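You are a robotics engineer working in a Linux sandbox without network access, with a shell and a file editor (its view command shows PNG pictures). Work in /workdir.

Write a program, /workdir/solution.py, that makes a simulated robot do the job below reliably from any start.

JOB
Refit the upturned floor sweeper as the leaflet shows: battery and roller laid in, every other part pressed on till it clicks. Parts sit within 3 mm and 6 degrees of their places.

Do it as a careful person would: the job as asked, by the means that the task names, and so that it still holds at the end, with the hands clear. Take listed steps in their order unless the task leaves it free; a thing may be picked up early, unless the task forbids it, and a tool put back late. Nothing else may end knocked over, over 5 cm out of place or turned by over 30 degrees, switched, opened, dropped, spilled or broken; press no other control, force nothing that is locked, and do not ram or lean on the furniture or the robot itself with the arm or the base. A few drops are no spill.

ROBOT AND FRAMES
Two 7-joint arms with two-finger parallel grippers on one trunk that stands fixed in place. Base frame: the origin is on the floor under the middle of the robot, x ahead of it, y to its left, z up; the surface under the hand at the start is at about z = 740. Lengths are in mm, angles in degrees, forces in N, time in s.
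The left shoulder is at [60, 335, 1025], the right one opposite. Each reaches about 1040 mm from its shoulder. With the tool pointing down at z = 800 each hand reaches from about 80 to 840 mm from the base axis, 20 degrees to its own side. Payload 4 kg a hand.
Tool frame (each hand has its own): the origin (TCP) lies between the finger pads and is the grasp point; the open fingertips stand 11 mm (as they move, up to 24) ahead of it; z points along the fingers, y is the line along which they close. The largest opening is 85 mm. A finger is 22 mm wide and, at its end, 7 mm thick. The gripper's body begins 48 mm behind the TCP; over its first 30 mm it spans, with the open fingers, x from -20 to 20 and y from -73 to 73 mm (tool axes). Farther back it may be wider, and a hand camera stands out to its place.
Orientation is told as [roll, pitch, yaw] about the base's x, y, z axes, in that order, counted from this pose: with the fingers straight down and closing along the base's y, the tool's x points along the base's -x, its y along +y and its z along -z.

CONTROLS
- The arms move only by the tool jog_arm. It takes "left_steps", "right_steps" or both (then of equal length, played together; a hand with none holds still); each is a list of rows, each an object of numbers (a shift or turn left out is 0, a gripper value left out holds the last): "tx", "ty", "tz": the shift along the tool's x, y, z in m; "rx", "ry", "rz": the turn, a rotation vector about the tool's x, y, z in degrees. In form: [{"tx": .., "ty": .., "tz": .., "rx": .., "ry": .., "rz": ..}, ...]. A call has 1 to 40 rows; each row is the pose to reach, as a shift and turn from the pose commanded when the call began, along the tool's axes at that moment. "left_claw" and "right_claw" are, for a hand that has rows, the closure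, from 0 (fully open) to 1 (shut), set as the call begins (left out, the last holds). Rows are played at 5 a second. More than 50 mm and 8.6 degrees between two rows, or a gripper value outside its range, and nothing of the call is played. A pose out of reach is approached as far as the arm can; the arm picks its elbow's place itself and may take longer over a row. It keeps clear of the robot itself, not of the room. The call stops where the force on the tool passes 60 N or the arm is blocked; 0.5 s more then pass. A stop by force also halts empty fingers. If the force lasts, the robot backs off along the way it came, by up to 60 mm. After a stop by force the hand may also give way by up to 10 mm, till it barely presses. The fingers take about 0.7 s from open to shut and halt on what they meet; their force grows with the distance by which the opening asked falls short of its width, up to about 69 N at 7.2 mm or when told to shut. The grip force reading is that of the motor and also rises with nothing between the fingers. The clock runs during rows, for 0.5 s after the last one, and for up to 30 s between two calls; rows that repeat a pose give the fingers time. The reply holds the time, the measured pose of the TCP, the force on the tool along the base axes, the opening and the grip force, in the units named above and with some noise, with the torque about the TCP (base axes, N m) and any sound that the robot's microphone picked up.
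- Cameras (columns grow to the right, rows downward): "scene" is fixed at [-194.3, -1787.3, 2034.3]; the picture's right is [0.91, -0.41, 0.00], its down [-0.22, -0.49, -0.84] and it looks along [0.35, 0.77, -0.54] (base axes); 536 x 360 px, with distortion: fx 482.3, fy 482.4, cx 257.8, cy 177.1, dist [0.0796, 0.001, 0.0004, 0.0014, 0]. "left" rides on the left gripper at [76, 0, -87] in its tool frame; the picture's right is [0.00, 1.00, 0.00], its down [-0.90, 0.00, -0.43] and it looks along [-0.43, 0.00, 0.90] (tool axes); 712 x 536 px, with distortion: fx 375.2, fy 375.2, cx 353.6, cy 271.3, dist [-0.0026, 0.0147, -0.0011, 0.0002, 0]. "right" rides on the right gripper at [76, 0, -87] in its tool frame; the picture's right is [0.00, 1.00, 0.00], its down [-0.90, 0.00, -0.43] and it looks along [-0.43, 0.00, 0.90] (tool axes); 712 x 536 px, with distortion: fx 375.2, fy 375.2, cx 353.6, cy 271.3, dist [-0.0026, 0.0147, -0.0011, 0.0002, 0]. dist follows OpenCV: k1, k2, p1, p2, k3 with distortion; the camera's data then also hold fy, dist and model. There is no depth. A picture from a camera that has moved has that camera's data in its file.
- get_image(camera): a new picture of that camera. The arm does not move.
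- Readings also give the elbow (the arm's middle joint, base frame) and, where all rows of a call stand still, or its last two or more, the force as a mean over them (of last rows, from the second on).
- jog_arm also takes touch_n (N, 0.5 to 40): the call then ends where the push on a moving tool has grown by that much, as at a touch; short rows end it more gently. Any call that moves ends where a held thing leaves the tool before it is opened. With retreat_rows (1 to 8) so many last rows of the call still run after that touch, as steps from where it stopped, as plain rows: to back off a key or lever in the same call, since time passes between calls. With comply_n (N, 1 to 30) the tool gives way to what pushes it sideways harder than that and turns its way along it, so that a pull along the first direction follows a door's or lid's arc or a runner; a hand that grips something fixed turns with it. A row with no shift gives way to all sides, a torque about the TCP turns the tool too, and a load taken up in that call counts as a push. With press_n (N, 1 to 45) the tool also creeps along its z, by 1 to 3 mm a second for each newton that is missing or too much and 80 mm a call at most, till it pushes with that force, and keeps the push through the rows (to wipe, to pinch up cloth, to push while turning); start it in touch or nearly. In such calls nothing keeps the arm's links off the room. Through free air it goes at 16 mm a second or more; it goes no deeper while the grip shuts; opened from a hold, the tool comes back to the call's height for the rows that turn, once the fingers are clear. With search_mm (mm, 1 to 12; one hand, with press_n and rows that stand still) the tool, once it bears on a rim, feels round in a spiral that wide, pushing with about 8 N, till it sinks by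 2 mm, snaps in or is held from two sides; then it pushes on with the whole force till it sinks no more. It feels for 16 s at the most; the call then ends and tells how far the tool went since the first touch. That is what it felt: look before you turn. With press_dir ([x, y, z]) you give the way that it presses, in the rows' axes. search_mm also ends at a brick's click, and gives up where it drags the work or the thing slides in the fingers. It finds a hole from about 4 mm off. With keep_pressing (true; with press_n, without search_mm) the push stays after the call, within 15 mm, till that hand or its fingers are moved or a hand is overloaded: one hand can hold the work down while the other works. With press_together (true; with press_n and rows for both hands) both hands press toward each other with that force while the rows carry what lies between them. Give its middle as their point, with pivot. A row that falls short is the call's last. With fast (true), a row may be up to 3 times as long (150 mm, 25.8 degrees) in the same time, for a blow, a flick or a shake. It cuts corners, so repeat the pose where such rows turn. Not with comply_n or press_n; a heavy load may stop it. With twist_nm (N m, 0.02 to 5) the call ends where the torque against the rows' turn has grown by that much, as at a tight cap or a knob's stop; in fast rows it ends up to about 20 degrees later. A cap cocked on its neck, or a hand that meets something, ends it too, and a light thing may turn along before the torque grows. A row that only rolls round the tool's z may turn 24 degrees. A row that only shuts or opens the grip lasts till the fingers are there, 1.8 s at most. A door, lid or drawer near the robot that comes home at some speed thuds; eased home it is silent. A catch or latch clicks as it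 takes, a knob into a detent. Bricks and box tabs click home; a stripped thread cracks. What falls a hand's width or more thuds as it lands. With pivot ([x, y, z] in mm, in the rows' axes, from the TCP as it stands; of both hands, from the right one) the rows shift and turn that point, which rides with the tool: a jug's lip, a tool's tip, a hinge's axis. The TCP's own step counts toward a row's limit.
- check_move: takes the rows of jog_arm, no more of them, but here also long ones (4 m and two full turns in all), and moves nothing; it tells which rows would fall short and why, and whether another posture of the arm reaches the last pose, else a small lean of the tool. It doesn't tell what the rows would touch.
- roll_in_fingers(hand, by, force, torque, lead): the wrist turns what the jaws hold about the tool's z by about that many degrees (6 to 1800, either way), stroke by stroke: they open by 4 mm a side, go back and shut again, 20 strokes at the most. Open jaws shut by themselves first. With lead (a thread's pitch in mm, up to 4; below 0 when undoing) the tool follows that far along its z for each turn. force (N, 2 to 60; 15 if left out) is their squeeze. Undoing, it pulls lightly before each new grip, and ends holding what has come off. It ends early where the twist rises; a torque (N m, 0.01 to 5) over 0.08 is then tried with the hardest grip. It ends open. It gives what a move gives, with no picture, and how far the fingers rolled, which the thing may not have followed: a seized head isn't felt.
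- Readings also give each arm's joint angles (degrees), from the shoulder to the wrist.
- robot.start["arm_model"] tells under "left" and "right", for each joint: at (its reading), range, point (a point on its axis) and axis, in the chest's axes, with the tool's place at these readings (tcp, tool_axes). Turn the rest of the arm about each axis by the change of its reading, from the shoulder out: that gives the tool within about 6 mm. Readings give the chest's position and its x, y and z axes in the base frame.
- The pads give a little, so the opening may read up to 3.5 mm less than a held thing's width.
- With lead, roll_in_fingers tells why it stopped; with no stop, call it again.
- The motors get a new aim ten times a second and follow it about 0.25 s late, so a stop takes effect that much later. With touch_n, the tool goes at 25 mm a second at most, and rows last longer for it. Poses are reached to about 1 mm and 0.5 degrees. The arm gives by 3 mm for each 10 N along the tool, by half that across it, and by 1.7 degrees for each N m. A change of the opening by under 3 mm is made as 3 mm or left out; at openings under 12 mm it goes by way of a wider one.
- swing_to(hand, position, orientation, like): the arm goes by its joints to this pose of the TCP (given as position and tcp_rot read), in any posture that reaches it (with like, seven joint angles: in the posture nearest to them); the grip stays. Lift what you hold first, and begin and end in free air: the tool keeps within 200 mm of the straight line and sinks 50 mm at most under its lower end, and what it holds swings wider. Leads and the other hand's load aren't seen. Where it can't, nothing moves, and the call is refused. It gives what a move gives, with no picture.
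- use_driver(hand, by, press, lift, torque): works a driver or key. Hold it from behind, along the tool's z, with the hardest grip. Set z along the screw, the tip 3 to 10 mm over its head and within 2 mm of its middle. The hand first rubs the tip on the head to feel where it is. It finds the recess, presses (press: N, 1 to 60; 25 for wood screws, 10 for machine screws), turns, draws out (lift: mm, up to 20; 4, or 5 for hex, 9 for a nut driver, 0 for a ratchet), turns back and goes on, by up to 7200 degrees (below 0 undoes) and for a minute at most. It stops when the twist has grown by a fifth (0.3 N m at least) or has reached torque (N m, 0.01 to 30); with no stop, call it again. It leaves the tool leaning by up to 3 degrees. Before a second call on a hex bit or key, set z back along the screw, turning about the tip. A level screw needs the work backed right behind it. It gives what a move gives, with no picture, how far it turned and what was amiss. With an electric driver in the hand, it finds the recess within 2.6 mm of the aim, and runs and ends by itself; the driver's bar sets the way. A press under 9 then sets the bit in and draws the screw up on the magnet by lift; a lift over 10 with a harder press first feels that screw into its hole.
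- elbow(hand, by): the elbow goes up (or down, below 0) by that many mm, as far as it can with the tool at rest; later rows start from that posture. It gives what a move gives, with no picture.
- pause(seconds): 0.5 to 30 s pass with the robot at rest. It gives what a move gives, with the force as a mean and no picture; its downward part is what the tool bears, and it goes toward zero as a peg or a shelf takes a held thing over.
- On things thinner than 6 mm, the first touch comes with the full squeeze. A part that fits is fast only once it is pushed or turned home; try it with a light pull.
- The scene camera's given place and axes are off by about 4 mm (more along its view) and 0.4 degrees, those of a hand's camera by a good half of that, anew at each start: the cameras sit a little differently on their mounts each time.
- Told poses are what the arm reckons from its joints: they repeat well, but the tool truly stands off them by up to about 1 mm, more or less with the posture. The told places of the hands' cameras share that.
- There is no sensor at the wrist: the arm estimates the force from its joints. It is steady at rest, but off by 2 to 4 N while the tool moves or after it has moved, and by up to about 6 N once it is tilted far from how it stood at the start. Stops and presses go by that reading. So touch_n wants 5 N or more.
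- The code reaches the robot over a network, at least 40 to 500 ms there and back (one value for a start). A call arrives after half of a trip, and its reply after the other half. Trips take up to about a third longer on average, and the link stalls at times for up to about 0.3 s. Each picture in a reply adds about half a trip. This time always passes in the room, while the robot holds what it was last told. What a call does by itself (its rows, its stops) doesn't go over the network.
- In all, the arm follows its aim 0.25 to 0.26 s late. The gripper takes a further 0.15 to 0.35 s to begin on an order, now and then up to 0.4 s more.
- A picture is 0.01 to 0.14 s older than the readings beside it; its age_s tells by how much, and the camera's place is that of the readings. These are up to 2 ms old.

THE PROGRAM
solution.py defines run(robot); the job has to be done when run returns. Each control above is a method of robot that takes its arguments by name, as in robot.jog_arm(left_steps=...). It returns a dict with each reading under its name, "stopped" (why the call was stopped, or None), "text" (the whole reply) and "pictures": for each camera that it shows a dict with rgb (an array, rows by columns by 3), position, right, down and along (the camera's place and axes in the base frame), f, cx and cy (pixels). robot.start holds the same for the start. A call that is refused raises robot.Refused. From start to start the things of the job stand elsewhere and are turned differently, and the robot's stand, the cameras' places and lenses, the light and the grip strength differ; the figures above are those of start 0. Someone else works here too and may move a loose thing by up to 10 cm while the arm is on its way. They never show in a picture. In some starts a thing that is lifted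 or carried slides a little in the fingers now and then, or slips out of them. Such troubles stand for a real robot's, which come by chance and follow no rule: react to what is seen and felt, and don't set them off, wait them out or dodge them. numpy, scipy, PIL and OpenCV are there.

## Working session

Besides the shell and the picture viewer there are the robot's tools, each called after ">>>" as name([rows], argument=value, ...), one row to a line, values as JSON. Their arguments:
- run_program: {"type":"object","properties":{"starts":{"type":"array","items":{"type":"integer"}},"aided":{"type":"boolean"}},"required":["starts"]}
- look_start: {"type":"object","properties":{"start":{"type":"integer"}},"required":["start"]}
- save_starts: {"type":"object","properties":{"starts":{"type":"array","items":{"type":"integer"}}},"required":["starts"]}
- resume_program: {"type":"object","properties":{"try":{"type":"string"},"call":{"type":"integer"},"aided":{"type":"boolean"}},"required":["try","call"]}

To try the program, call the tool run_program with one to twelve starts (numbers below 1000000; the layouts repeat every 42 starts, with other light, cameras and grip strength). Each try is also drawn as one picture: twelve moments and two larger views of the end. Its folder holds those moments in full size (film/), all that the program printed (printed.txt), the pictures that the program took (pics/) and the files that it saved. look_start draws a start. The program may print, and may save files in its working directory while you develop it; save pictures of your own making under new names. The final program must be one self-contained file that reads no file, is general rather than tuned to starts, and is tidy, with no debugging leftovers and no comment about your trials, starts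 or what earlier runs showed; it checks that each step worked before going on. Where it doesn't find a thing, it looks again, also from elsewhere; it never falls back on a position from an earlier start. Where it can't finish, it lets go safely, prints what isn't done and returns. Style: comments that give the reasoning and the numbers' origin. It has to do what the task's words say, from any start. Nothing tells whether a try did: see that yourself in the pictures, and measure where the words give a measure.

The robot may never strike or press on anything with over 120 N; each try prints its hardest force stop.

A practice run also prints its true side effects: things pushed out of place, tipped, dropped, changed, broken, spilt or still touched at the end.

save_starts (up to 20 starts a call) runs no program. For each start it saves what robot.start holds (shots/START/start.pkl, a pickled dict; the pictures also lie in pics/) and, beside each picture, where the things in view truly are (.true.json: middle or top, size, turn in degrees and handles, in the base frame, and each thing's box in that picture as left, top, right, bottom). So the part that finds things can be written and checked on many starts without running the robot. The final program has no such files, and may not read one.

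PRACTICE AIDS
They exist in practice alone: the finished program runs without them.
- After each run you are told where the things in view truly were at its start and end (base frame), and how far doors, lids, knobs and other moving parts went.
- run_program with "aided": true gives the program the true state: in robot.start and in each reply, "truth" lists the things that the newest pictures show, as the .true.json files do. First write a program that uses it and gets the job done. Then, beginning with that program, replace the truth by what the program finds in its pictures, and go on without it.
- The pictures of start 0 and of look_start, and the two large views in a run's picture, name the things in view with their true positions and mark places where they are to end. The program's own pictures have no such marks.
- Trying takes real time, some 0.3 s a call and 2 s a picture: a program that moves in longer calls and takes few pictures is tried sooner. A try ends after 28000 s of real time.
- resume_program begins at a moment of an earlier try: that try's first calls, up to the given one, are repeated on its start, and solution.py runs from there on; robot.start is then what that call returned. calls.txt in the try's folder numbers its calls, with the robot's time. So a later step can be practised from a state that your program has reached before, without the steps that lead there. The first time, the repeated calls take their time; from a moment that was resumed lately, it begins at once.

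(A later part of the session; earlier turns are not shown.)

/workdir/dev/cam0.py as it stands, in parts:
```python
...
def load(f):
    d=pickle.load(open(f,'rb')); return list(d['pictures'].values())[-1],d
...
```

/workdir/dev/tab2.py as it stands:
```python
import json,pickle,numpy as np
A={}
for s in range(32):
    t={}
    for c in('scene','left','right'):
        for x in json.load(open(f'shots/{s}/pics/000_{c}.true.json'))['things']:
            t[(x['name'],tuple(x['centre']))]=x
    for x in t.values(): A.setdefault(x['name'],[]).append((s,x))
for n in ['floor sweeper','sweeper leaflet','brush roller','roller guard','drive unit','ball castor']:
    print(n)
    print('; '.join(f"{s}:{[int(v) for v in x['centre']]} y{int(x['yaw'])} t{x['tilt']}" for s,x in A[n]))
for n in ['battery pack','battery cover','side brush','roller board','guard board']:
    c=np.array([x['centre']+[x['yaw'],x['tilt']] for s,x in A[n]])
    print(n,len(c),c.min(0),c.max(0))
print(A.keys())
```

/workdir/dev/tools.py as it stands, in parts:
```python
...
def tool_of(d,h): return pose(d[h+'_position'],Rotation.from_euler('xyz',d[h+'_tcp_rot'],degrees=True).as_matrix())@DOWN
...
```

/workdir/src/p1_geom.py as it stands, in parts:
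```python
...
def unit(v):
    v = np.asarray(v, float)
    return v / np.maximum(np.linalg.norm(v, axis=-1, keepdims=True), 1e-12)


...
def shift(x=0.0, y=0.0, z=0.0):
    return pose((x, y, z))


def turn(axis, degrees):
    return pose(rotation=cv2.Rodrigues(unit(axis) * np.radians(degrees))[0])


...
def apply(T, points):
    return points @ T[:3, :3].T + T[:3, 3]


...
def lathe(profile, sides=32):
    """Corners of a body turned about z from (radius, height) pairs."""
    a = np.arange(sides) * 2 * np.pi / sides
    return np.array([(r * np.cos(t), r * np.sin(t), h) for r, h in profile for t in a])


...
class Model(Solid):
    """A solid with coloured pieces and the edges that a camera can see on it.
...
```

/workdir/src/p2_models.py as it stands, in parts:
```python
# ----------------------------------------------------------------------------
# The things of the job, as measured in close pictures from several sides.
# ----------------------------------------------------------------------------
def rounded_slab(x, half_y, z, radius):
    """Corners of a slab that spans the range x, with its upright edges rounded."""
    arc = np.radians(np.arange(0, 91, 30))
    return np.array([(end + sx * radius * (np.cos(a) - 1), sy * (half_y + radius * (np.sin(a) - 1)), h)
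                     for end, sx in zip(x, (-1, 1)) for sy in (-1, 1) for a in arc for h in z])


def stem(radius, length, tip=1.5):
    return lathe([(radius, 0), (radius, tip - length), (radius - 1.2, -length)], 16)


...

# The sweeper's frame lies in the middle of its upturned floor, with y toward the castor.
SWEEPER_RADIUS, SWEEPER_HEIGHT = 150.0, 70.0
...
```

View /workdir/tmp/a.png

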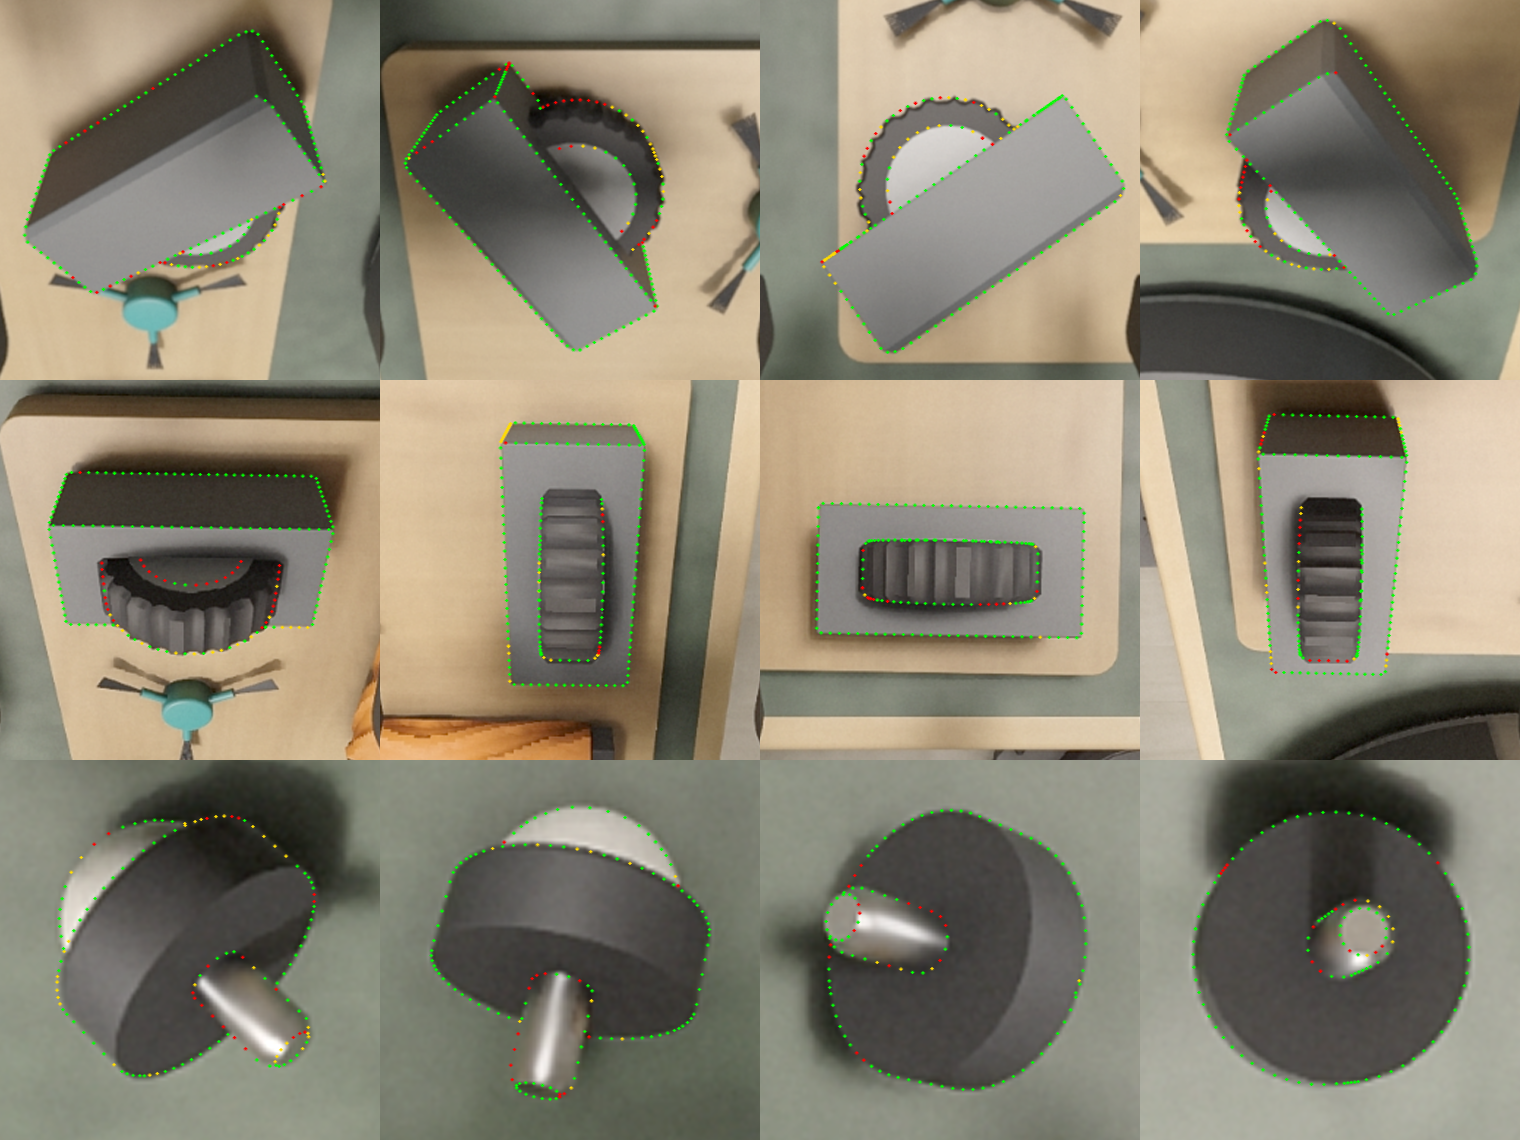

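View /workdir/tmp/b.png

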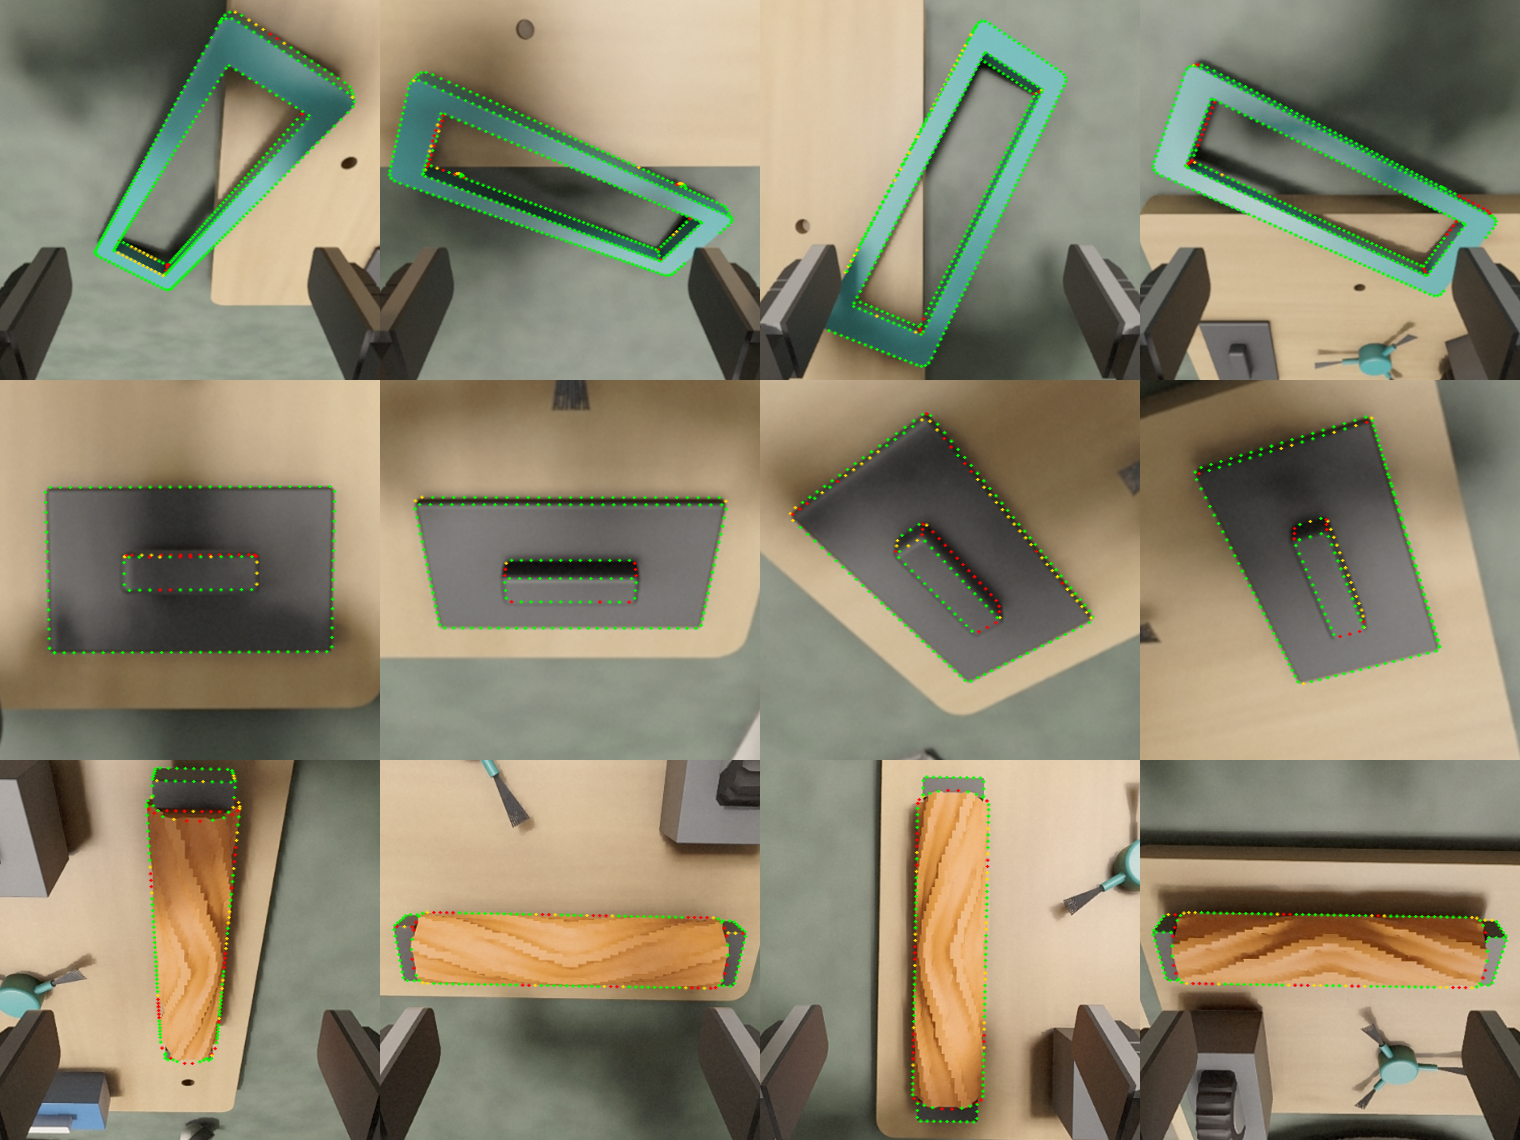

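```bash
cd /workdir && python - <<'E'
s=open('src/p2_models.py').read()
a=s.index('def stem('); b=s.index("# The sweeper's frame")
s=s[:a]+'''def stem(radius, length):
    return lathe([(radius, 0), (radius, 3 - length), (radius - 1.4, -length)], 16)


def tuft(k):
    """The two pieces of a side brush's k-th arm, which rises by 7 degrees."""
    T = turn(Z, 90 + 120 * k) @ shift(z=5.5) @ turn(Y, 83)
    return [("teal", apply(T, lathe([(2, 11), (2, 25.5)], 12))),
            ("bristle", apply(T, lathe([(1.3, 25.5), (4, 46)], 12) * (0.5, 1, 1)))]


HALF_TURN = [np.eye(4), turn(Z, 180)]
ALONG_X = turn(Y, 90)
AXLE = shift(z=33) @ ALONG_X

BATTERY = Model([("blue", box(36, 19, (0, 26), 2.5)), ("white", box(15, 4, (26, 35.5)))])
COVER = Model([("dark", box(36, 19, (-6, 0), 2.0)), ("dark", box(43, 25, (0, 3))), ("dark", box(19, 5.7, (3, 12.6)))])
ROLLER = Model([("orange", apply(ALONG_X, lathe([(16.7, -69), (16.7, 69)], 24))),
                ("dark", box((69, 79), 14, (-8, 8))), ("dark", box((-79, -69), 14, (-8, 8)))])
GUARD = Model([("teal", apply(T, corners)) for T in HALF_TURN for corners in (
    box(71, (18.5, 28.5), (0, 9)),
    np.vstack([rounded_slab((75, 85), 28.5, (0, 9), 4), box((71, 75), 28.5, (0, 9))]),
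    stem(3, 7) + (55, 24.5, 0))])
DRIVE = Model([("grey", box(21, 43, (0, 35), 3.0)),
               ("dark", apply(AXLE, lathe([(26, -9.5), (28, -7.5), (28, 7.5), (26, 9.5)]))),
               ("steel", apply(AXLE, lathe([(18.5, -10), (18.5, 10)])))])
CASTOR = Model([("dark", lathe([(17, 0), (17, 11.5)])),
                ("white", lathe([(13 * np.cos(a), 11 + 13 * np.sin(a)) for a in np.radians([0, 18, 36, 54, 71, 88])], 20)),
                ("steel", stem(4, 14))], spacing=2.0)
BRUSH = Model([("teal", lathe([(12.7, 0), (12.7, 12)])), ("dark", stem(4, 10))] + tuft(0) + tuft(1) + tuft(2), spacing=2.0)

'''+s[b:]
open('src/p2_models.py','w').write(s)
import pickle,cv2,numpy as np
ims=[]
for i in (2,3,4,5):
    d=pickle.load(open(f'runs/005_start1/a{i}.pkl','rb')); p=list(d['pictures'].values())[-1]; ims.append(p['rgb'][::-1,::-1,::-1])
cv2.imwrite('tmp/a.png',np.vstack([np.hstack(ims[:2]),np.hstack(ims[2:])]))
E
```

```text
(no output)
```

View /workdir/tmp/a.png

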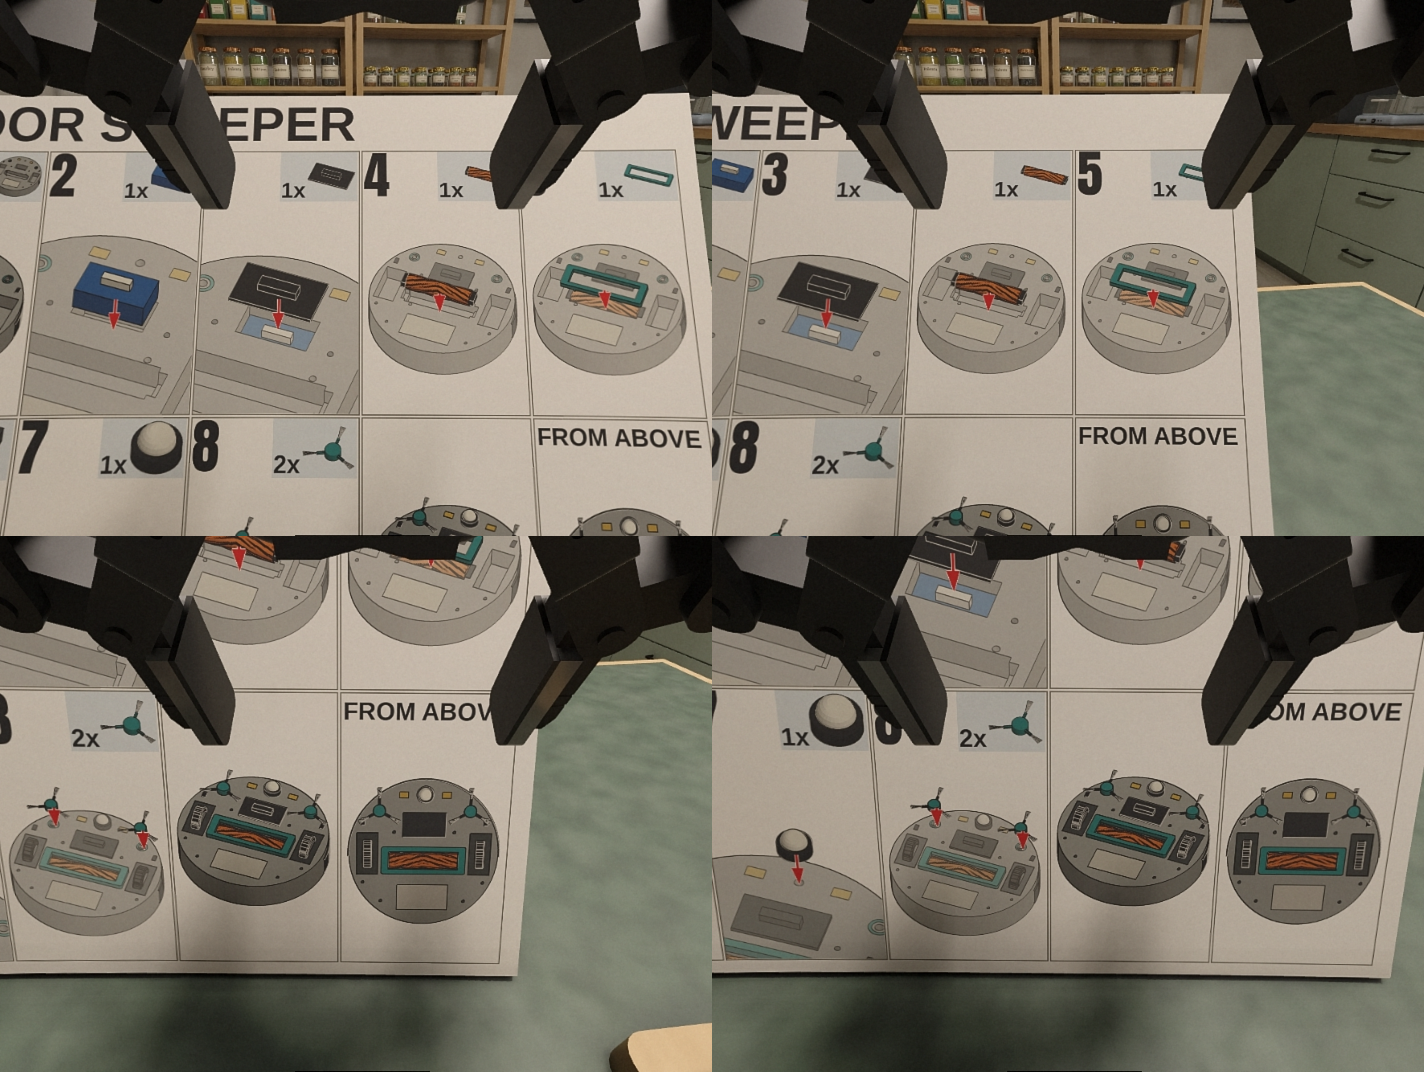

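```bash
cd /workdir && python - <<'E'
import cv2,numpy as np
a=cv2.imread('tmp/a.png')
c1=cv2.resize(a[755:935,340:520],None,fx=4,fy=4,interpolation=cv2.INTER_CUBIC)
c2=cv2.resize(a[755:935,1213:1393],None,fx=4,fy=4,interpolation=cv2.INTER_CUBIC)
cv2.imwrite('tmp/b.png',(255*(np.hstack([c1,c2])/255.)**.7).astype(np.uint8))
E
```

```text
(no output)
```

View /workdir/tmp/b.png

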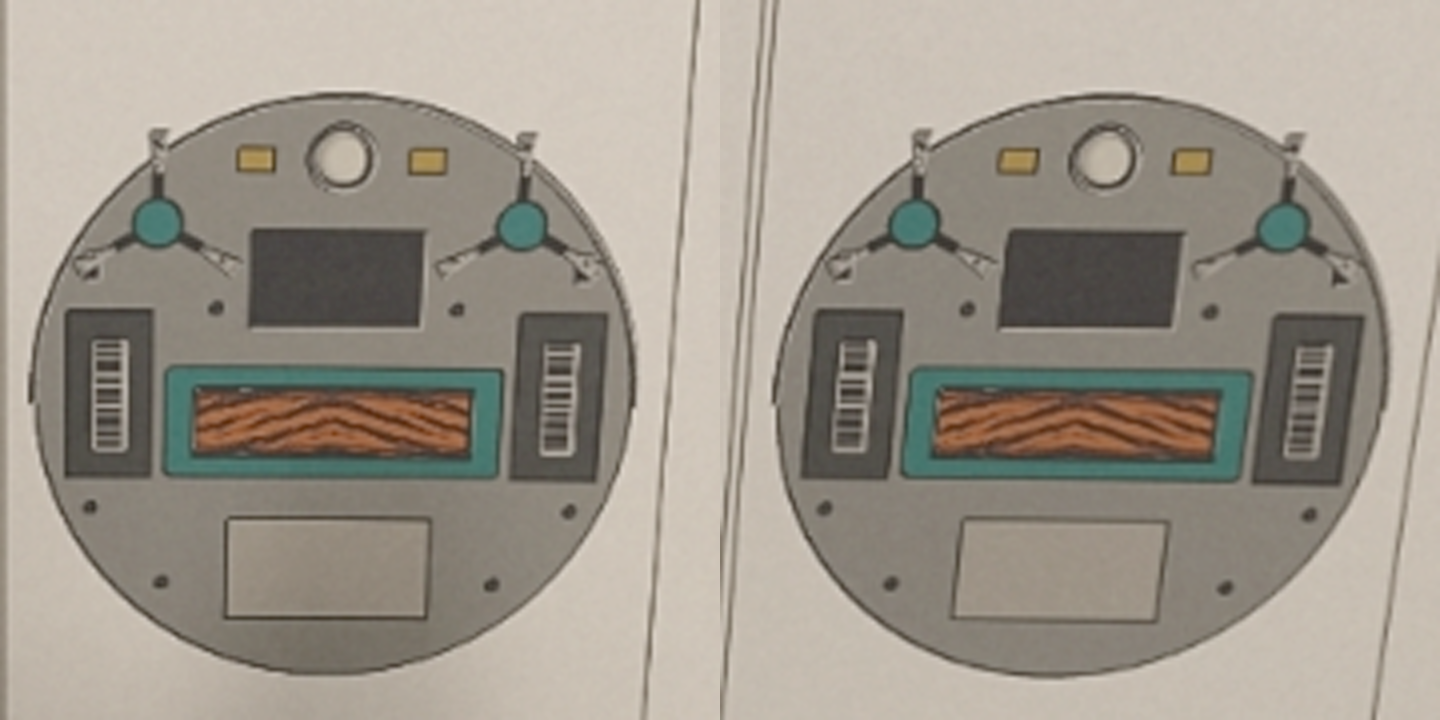

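```bash
cd /workdir && cat > dev/t6.py <<'E'
exec(open('/workdir/dev/tools.py').read())
def sw(h,T,E):
    sg=1 if h=='left' else -1; S=np.array([60,335.*sg,1025]); W=T[:3,3]-309.5*T[:3,2]; u=unit(W-S); v=unit(Z-u[2]*u); w=np.cross(v,u)*sg
    return np.degrees(np.arctan2((E-S)@w,(E-S)@v)),np.linalg.norm(W-S)
last=None
for f in sorted(glob.glob('runs/00[6-9]*/*.pkl')):
    d=pickle.load(open(f,'rb'))
    for h in('left','right'):
        if h+'_position' not in d: continue
        if h not in d['pictures'] and 'u' not in f.split('/')[-1]: continue
        T=tool_of(d,h); s,r=sw(h,T,np.array(d[h+'_elbow']))
        if '009' in f and h in d['pictures']: continue
        if '006' in f: continue
        print(f[5:],h[0],T[:3,3].round(),T[:3,2].round(2),'sw %.0f r %.0f'%(s,r),np.round(d[h+'_joint angles']))
for s in range(0,32,4):
    d=pickle.load(open(f'shots/{s}/start.pkl','rb'))
    for h in('left','right'):
        T=tool_of(d,h); print(s,h[0],T[:3,3].round(),'sw %.0f r %.0f'%sw(h,T,np.array(d[h+'_elbow'])),np.round(d[h+'_joint angles']),d['chest position'])
print(d['arm_model']['left'])
E
python dev/t6.py; python dev/tab2.py | sed -n 5,12p
```

```text
007_start1/c00.pkl l [710. 389. 829.] [ 0.26 -0.   -0.97] sw 59 r 582 [-34.  66. -67.  75.  69.  63. 145.]
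007_start1/c01.pkl l [730. 388. 832.] [-0.  0. -1.] sw 31 r 683 [-15.  65. -33.  43.  30.  78.  83.]
007_start1/c02.pkl l [700. 389. 816.] [ 0.42 -0.   -0.91] sw 20 r 518 [-22.  48. -26.  91.  42.  24. -27.]
007_start1/c03.pkl l [731. 406. 835.] [ 0.   -0.17 -0.99] sw 27 r 691 [-19.  66. -28.  39.  16.  79. -87.]
007_start1/c04.pkl l [459. 383. 848.] [ 0.26  0.   -0.97] sw 29 r 346 [-49.  34. -54. 125.  58.  31. 133.]
007_start1/c05.pkl l [479. 381. 850.] [-0.  0. -1.] sw 17 r 443 [-27.  33. -29. 106.  22.  46.  76.]
007_start1/c06.pkl l [448. 383. 834.] [ 0.42  0.   -0.91] sw 5 r 278 [-19.  23. -10. 138.   9.  -6.   3.]
007_start1/c07.pkl l [479. 400. 853.] [-0.   -0.17 -0.99] sw 20 r 456 [-38.  36. -33. 104.  12.  47. -88.]
007_start1/c08.pkl l [511. 285. 832.] [ 0.26  0.   -0.97] sw 14 r 389 [-12.  32. -26. 118.  42.  24. 134.]
007_start1/c09.pkl l [532. 284. 834.] [ 0.  0. -1.] sw 20 r 489 [-14.  40. -30.  97.  26.  49.  62.]
007_start1/c10.pkl l [501. 285. 818.] [ 0.42 -0.   -0.91] sw -10 r 323 [ 24.  30.  21. 131.  59.  -8. -68.]
007_start1/c11.pkl l [532. 302. 837.] [-0.   -0.17 -0.99] sw 19 r 487 [-21.  40. -28.  98.  11.  46. -99.]
007_start1/c12.pkl l [396. 287. 860.] [ 0.26 -0.   -0.97] sw 8 r 294 [-12.  16. -26. 135.  33.  18. 138.]
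007_start1/c13.pkl l [417. 285. 864.] [ 0.  0. -1.] sw 11 r 390 [-12.  24. -25. 117.  15.  41.  68.]
007_start1/c14.pkl l [388. 286. 860.] [ 0.42 -0.   -0.91] sw 52 r 235 [ -44.   44.  -86.  145.   92.   56. -108.]
007_start1/c15.pkl l [417. 305. 866.] [-0.   -0.18 -0.98] sw 16 r 388 [-30.  27. -34. 117.   6.  40. -96.]
007_start1/c16.pkl r [ 542. -384.  829.] [ 0.26 -0.   -0.97] sw 28 r 418 [-38.  40. -44. 111.  54.  32. 139.]
007_start1/c17.pkl r [ 564. -383.  831.] [ 0. -0. -1.] sw 20 r 519 [-23.  43. -28.  91.  24.  52.  76.]
007_start1/c18.pkl r [ 533. -385.  815.] [ 0.42  0.   -0.91] sw 4 r 353 [-14.  32.  -6. 125.  46.  -1. -36.]
007_start1/c19.pkl r [ 564. -402.  834.] [-0.    0.17 -0.99] sw 24 r 532 [-32.  46. -32.  87.  16.  54. -91.]
007_start1/c20.pkl r [ 429. -210.  852.] [ 0.26 -0.   -0.97] sw 11 r 340 [  3.  23. -25. 127.  42.  24. 117.]
007_start1/c21.pkl r [ 449. -210.  854.] [-0.  0. -1.] sw 16 r 432 [ -3.  31. -28. 109.  20.  45.  53.]
007_start1/c22.pkl r [ 419. -211.  838.] [ 0.42 -0.   -0.91] sw 4 r 276 [  22.   22.   -8.  139.  103.   15. -129.]
007_start1/c23.pkl r [ 450. -228.  857.] [-0.    0.17 -0.99] sw 17 r 416 [ -16.   31.  -32.  112.    9.   40. -109.]
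008_start0/g0.pkl r [ 482. -251. 1032.] [-0. -0. -1.] sw 39 r 534 [-31.  33. -70.  87.  31.  82. 140.]
008_start0/g1.pkl r [ 482. -251. 1032.] [-0. -0. -1.] sw 39 r 534 [-31.  33. -70.  87.  31.  82. 140.]
008_start0/g2.pkl r [ 482. -251. 1032.] [-0. -0. -1.] sw 39 r 534 [-31.  33. -70.  87.  31.  82. 140.]
008_start0/h00.pkl l [724. 175. 810.] [-0.  0. -1.] sw 32 r 690 [  4.  68. -33.  40.  31.  77.  68.]
008_start0/h02.pkl l [581. 279. 791.] [ 0.  0. -1.] sw 23 r 529 [-11.  50. -29.  88.  29.  50. -26.]
008_start0/h04.pkl l [629. 178. 794.] [-0.02  0.   -1.  ] sw 27 r 602 [  0.  57. -31.  70.  29.  61.  60.]
008_start0/h06.pkl l [726. 272. 784.] [-0.  0. -1.] sw 29 r 672 [ -5.  67. -30.  48.  29.  71.  72.]
008_start0/h08.pkl r [ 729. -322.  788.] [ 0.  0. -1.] sw 31 r 673 [-10.  67. -32.  47.  31.  72.  73.]
008_start0/h10.pkl r [ 582. -416.  780.] [ 0. -0. -1.] sw 48 r 531 [-38.  62. -56.  87.  56.  63. 146.]
008_start0/u00.pkl l [ 709.  164. 1014.] [ 0. -0. -1.] sw 32 r 733 [ 12.  63. -24.   9.  23. 109.  65.]
008_start0/u00.pkl r [ 482. -251. 1032.] [-0. -0. -1.] sw 39 r 534 [-31.  33. -70.  87.  31.  82. 140.]
008_start0/u01.pkl l [ 708.  164. 1013.] [ 0.  0. -1.] sw 33 r 733 [ 12.  63. -27.  10.  25. 108. 144.]
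008_start0/u01.pkl r [ 482. -251. 1032.] [-0. -0. -1.] sw 39 r 534 [-31.  33. -70.  87.  31.  82. 140.]
008_start0/u02.pkl l [ 480.  120. 1060.] [-0.  0. -1.] sw 20 r 585 [  4.  26. -37.  75.  16.  84. -40.]
008_start0/u02.pkl r [ 482. -251. 1032.] [ 0.  0. -1.] sw 39 r 534 [-31.  33. -70.  87.  31.  82. 140.]
008_start0/u03.pkl l [ 481.  120. 1060.] [-0.01 -0.   -1.  ] sw 34 r 586 [ -6.  32. -57.  74.  26.  87.  31.]
008_start0/u03.pkl r [ 482. -251. 1032.] [-0. -0. -1.] sw 39 r 534 [-31.  33. -70.  87.  31.  82. 140.]
008_start0/u04.pkl l [ 480.  120. 1060.] [ 0.  0. -1.] sw 18 r 583 [  5.  26. -35.  76.  15.  83. -39.]
008_start0/u04.pkl r [ 482. -251. 1032.] [-0. -0. -1.] sw 39 r 534 [-31.  33. -70.  87.  31.  82. 140.]
008_start0/u05.pkl l [ 480.  120. 1060.] [ 0.  0. -1.] sw 32 r 584 [ -5.  32. -56.  75.  26.  86.  32.]
008_start0/u05.pkl r [ 482. -251. 1032.] [-0. -0. -1.] sw 39 r 534 [-31.  33. -70.  87.  31.  82. 140.]
008_start0/u06.pkl l [ 480.  120. 1060.] [ 0.  0. -1.] sw 20 r 584 [  4.  26. -37.  75.  16.  83. -40.]
008_start0/u06.pkl r [ 482. -251. 1032.] [-0. -0. -1.] sw 39 r 534 [-31.  33. -70.  87.  31.  82. 140.]
008_start0/u07.pkl l [ 480.  120. 1060.] [-0.  0. -1.] sw 32 r 585 [ -5.  32. -55.  75.  26.  86.  32.]
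008_start0/u07.pkl r [ 482. -251. 1032.] [-0. -0. -1.] sw 39 r 534 [-31.  33. -70.  87.  31.  82. 140.]
008_start0/u08.pkl l [726. 272. 900.] [-0.  0. -1.] sw 29 r 694 [ -3.  61. -30.  38.  27.  85.  75.]
008_start0/u08.pkl r [ 480. -120. 1060.] [-0. -0. -1.] sw 20 r 585 [  4.  26. -37.  75.  16.  84. -39.]
008_start0/u09.pkl l [726. 272. 900.] [-0.  0. -1.] sw 29 r 694 [ -3.  61. -30.  38.  27.  85.  75.]
008_start0/u09.pkl r [ 480. -120. 1060.] [ 0.  0. -1.] sw 32 r 584 [ -5.  31. -55.  75.  26.  86.  32.]
008_start0/u10.pkl l [726. 272. 900.] [-0.  0. -1.] sw 29 r 694 [ -3.  61. -30.  38.  26.  85.  75.]
008_start0/u10.pkl r [ 480. -120. 1060.] [ 0.  0. -1.] sw 19 r 584 [  4.  26. -36.  75.  15.  83. -40.]
008_start0/u11.pkl l [726. 272. 900.] [-0.  0. -1.] sw 29 r 694 [ -3.  61. -30.  38.  26.  85.  75.]
008_start0/u11.pkl r [ 480. -120. 1060.] [-0.  0. -1.] sw 32 r 584 [ -5.  31. -55.  75.  25.  86.  32.]
009_start24/u00.pkl l [450. 130. 939.] [ 0. -0. -1.] sw -0 r 493 [ 28.  24.   2.  98.  -1.  59. -26.]
009_start24/u01.pkl l [451. 130. 940.] [-0.   -0.7  -0.71] sw 14 r 414 [-21.  30. -26. 112. -45.  49.  77.]
009_start24/u02.pkl l [449. 130. 940.] [ 0.   -0.94 -0.34] sw 34 r 398 [-43.  52. -44. 115. -51.  48. 141.]
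009_start24/u03.pkl l [453. 139. 939.] [ 0. -0. -1.] sw -3 r 492 [ 31.  23.   8.  98.  -4.  59. -15.]
009_start24/u04.pkl l [450. 131. 940.] [ 0.   -0.71 -0.71] sw 9 r 413 [-16.  28. -18. 113. -49.  52.  80.]
009_start24/u05.pkl l [449. 130. 940.] [ 0.01 -0.94 -0.34] sw 26 r 398 [-37.  48. -34. 115. -57.  55. 147.]
009_start24/u06.pkl l [455. 136. 939.] [ 0. -0. -1.] sw -5 r 494 [ 34.  24.  12.  98.  -6.  59. -13.]
009_start24/u07.pkl l [450. 130. 940.] [ 0.   -0.71 -0.71] sw 7 r 412 [-13.  28. -13. 113. -51.  54.  82.]
009_start24/u08.pkl l [450. 130. 940.] [ 0.   -0.94 -0.34] sw 20 r 399 [-32.  46. -27. 115. -61.  60. 150.]
009_start24/u09.pkl r [ 450. -131.  940.] [ 0.  0. -1.] sw 6 r 493 [ 19.  24. -11.  97.   6.  59. -32.]
009_start24/u10.pkl r [ 450. -130.  940.] [ 0.    0.7  -0.71] sw 28 r 412 [-36.  36. -48. 112. -29.  41.  62.]
009_start24/u11.pkl r [ 450. -130.  940.] [-0.    0.94 -0.34] sw 60 r 400 [-53.  68. -68. 114. -19.  34. 111.]
009_start24/u12.pkl r [ 458. -144.  938.] [ 0.  0. -1.] sw 5 r 495 [ 18.  24. -10.  97.   5.  59. -15.]
009_start24/u13.pkl r [ 450. -130.  940.] [ 0.    0.71 -0.71] sw 23 r 412 [-32.  34. -41. 113. -36.  43.  68.]
009_start24/u14.pkl r [ 450. -130.  940.] [ 0.    0.94 -0.34] sw 53 r 400 [-51.  64. -62. 114. -29.  37. 120.]
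0 l [ 516.  169. 1008.] sw 23 r 568 [ -5.  31. -40.  79.  20.  77. 144.] [-0.3, 0.0, 1024.9]
0 r [ 482. -251. 1032.] sw 39 r 534 [-32.  33. -70.  87.  31.  82. 140.] [-0.3, 0.0, 1024.9]
4 l [ 430.  162. 1053.] sw 13 r 530 [ -2.  17. -35.  88.  10.  78. 146.] [-0.1, -0.1, 1024.7]
4 r [ 518. -164. 1022.] sw 22 r 577 [ -3.  30. -38.  77.  18.  79. 145.] [-0.1, -0.1, 1024.7]
8 l [ 531.  440. 1052.] sw -38 r 589 [  23.   34.   65.   76.  -30.   89. -141.] [0.0, 0.1, 1024.9]
8 r [ 451.  -89. 1104.] sw 12 r 603 [ 17.  22. -24.  70.   9.  89. 141.] [0.0, 0.1, 1024.9]
12 l [ 501.  212. 1034.] sw 19 r 557 [-10.  26. -38.  82.  16.  78. 151.] [-0.0, 0.1, 1024.8]
12 r [ 438. -140. 1062.] sw 18 r 548 [ -2.  20. -41.  84.  14.  81. 140.] [-0.0, 0.1, 1024.8]
16 l [ 489.  236. 1047.] sw 9 r 551 [ -3.  20. -22.  84.   7.  78. 161.] [-0.0, -0.1, 1024.7]
16 r [ 426. -175. 1082.] sw 16 r 542 [-11.  17. -46.  85.  12.  83. 145.] [-0.0, -0.1, 1024.7]
20 l [ 497.  220. 1038.] sw 19 r 555 [-12.  25. -40.  82.  16.  78. 152.] [0.0, -0.1, 1024.7]
20 r [ 510. -188. 1035.] sw 24 r 571 [ -9.  29. -44.  78.  20.  80. 146.] [0.0, -0.1, 1024.7]
24 l [ 474.  266. 1019.] sw 9 r 518 [ -8.  18. -22.  91.   7.  72. 164.] [-0.0, -0.1, 1024.8]
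24 r [ 414. -200. 1081.] sw 29 r 526 [-30.  22. -72.  88.  21.  85. 138.] [-0.0, -0.1, 1024.8]
28 l [ 442.  124. 1040.] sw 21 r 544 [ -2.  24. -45.  85.  17.  78. 136.] [0.0, -0.1, 1024.8]
28 r [ 497. -221. 1033.] sw 35 r 552 [-23.  32. -62.  83.  29.  82. 140.] [0.0, -0.1, 1024.8]
{'at': [-2.12, 23.81, -45.2, 84.91, 17.02, 78.26, 135.97], 'range': [[-175.0, 175.0], [-126.0, 126.0], [-175.0, 175.0], [2.0, 145.0], [-175.0, 175.0], [-117.0, 117.0], [-175.0, 175.0]], 'point': [[60.0, 330.0, -128.4], [59.8, 335.4, 0.0], [144.4, 344.9, 192.5], [225.3, 343.4, 386.8], [368.0, 196.8, 346.5], [442.4, 124.5, 325.1], [442.5, 124.2, 157.6]], 'axis': [[0.0, 0.0, -1.0], [-0.0371, 0.9993, 0.0], [0.4034, 0.015, 0.9149], [0.6227, 0.7282, -0.2864], [0.7037, -0.6812, -0.202], [0.6956, 0.7184, 0.0003], [0.0012, -0.0008, -1.0]], 'slides': [False, False, False, False, False, False, False], 'tcp': [442.7, 124.1, 15.6], 'tool_axes': [[-1.0, 0.0007, -0.0012], [0.0007, 1.0, -0.0008], [0.0012, -0.0008, -1.0]]}
brush roller
0:[581, 279, 775] y-3 t0; 1:[479, 383, 775] y-1 t0; 2:[488, 480, 757] y174 t30; 3:[487, 361, 774] y-103 t15; 4:[615, 546, 757] y141 t180; 5:[551, 453, 757] y179 t150; 6:[419, 380, 775] y76 t0; 7:[617, 362, 775] y174 t0; 8:[557, 456, 775] y172 t0; 9:[575, 416, 775] y-177 t0; 10:[488, 460, 775] y40 t0; 11:[524, 331, 775] y2 t0; 12:[531, 422, 773] y-56 t16; 13:[363, 466, 757] y-142 t30; 14:[508, 594, 757] y-171 t120; 15:[466, 416, 773] y113 t15; 16:[562, 422, 772] y58 t14; 17:[539, 276, 775] y-7 t0; 18:[481, 270, 775] y-116 t0; 19:[519, 330, 775] y-137 t0; 20:[450, 518, 757] y178 t30; 21:[525, 307, 775] y2 t0; 22:[523, 465, 775] y1 t0; 23:[532, 440, 775] y-43 t0; 24:[512, 361, 775] y3 t0; 25:[476, 375, 772] y-90 t13; 26:[451, 468, 774] y-118 t17; 27:[544, 377, 772] y-84 t13; 28:[400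, 365, 773] y-74 t15; 29:[868, 348, 757] y-88 t90; 30:[555, 554, 757] y-5 t60; 31:[481, 301, 775] y-1 t0
roller guard
0:[582, -416, 759] y-3 t0; 1:[564, -385, 756] y-27 t13; 2:[547, -374, 759] y-3 t0; 3:[514, -383, 759] y6 t0; 4:[478, -341, 759] y-2 t0; 5:[555, -329, 759] y0 t0; 6:[498, -321, 759] y-2 t0; 7:[540, -425, 759] y137 t13; 8:[526, -237, 759] y-3 t0; 9:[613, -337, 759] y2 t0; 10:[399, -329, 755] y94 t13; 11:[534, -431, 756] y-17 t17; 12:[445, -383, 754] y-39 t16; 13:[492, -386, 759] y4 t0; 14:[543, -280, 757] y152 t14; 15:[550, -378, 758] y160 t16; 16:[504, -340, 759] y-2 t0; 17:[563, -426, 759] y-1 t0; 18:[553, -442, 759] y2 t0; 19:[416, -416, 759] y-74 t0; 20:[502, -331, 759] y-2 t0; 21:[536, -391, 759] y2 t0; 22:[512, -235, 759] y0 t0; 23:[541, -326, 757] y-18 t16; 24:[546, -318, 759] y1 t0; 25:[486, -376, 759] y1 t0; 26:[483, -291, 759] y0 t0; 27:[494, -386, 759] y3 t0; 28:[497, -393, 759] y2 t0; 29:[575, -377, 759] y-6 t0; 30:[633, -385, 755] y-22 t14; 31:[487, -391, 759] y-1 t0
drive unit
0:[482, 174, 779] y-161 t90; 0:[706, -453, 779] y-110 t90; 1:[417, 287, 788] y-1 t0; 1:[450, -211, 779] y-30 t90; 2:[439, 261, 779] y139 t90; 2:[487, -268, 788] y-3 t0; 3:[399, 223, 779] y80 t90; 3:[431, -279, 779] y-88 t90; 4:[389, 299, 779] y149 t90; 4:[415, -238, 779] y127 t90; 5:[473, 283, 779] y93 t90; 5:[466, -231, 779] y115 t90; 6:[405, 236, 779] y173 t90; 6:[417, -246, 779] y163 t90; 7:[519, 264, 779] y102 t90; 7:[490, -290, 779] y-176 t90; 8:[429, 345, 779] y123 t90; 8:[662, -257, 779] y-62 t90; 9:[514, 341, 779] y87 t90; 9:[744, -331, 779] y-135 t90; 10:[392, 300, 779] y144 t90; 10:[426, -181, 788] y-2 t0; 11:[469, 223, 779] y-64 t90; 11:[702, -394, 779] y-48 t90; 12:[416, 275, 788] y2 t0; 12:[663, -365, 779] y-54 t90; 13:[374, 258, 779] y147 t90; 13:[644, -387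, 779] y-59 t90; 14:[451, 324, 779] y-129 t90; 14:[464, -131, 779] y-25 t90; 15:[423, 291, 779] y-95 t90; 15:[419, -243, 779] y80 t90; 16:[395, 284, 779] y-145 t90; 16:[443, -236, 788] y-2 t0; 17:[445, 198, 779] y139 t90; 17:[473, -333, 779] y-154 t90; 18:[462, 121, 779] y-90 t90; 18:[462, -331, 779] y-138 t90; 19:[408, 210, 779] y-88 t90; 19:[633, -410, 779] y-40 t90; 20:[391, 314, 779] y-149 t90; 20:[441, -226, 788] y-2 t0; 21:[438, 191, 779] y-118 t90; 21:[438, -304, 779] y122 t90; 22:[390, 321, 779] y-131 t90; 22:[415, -153, 779] y171 t90; 23:[401, 303, 779] y-21 t90; 23:[421, -184, 788] y3 t0; 24:[423, 265, 779] y163 t90; 24:[480, -217, 788] y1 t0; 25:[397, 177, 779] y-148 t90; 25:[432, -293, 779] y104 t90; 26:[394, 296, 779] y-120 t90; 26:[396, -194, 779] y-141 t90; 27:[375, 378, 774] y92 t74; 27:[424, -288, 788] y3 t0; 28:[390, 204, 779] y-113 t90; 28:[410, -275, 779] y-128 t90; 29:[625, 336, 779] y73 t90; 29:[525, -286, 779] y163 t90; 30:[465, 257, 779] y-101 t90; 30:[486, -319, 779] y45 t90; 31:[420, 205, 788] y-1 t0; 31:[438, -284, 779] y169 t90
ball castor
0:[726, 272, 763] y-93 t0; 1:[731, 389, 757] y102 t136; 2:[796, 326, 757] y74 t136; 3:[681, 421, 757] y-107 t136; 4:[636, 371, 763] y-96 t0; 5:[671, 363, 763] y-88 t0; 6:[630, 372, 763] y-90 t0; 7:[736, 360, 762] y38 t5; 8:[675, 455, 763] y-94 t0; 9:[744, 352, 763] y-100 t0; 10:[606, 439, 763] y-87 t0; 11:[669, 337, 763] y-88 t0; 12:[617, 380, 763] y-88 t0; 13:[586, 423, 757] y101 t136; 14:[668, 483, 763] y-87 t0; 15:[714, 415, 757] y-77 t136; 16:[639, 361, 763] y-97 t0; 17:[687, 311, 755] y95 t45; 18:[797, 268, 757] y119 t136; 19:[619, 305, 763] y-89 t0; 20:[683, 366, 755] y21 t45; 21:[744, 413, 757] y-7 t136; 22:[687, 514, 759] y-118 t0; 23:[672, 526, 757] y110 t136; 24:[667, 480, 757] y137 t136; 25:[597,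 433, 757] y126 t136; 26:[613, 434, 763] y-87 t0; 27:[606, 330, 763] y-88 t0; 28:[550, 431, 757] y-76 t136; 29:[730, 322, 763] y-90 t0; 30:[698, 358, 763] y-101 t0; 31:[496, 354, 755] y-173 t45
```

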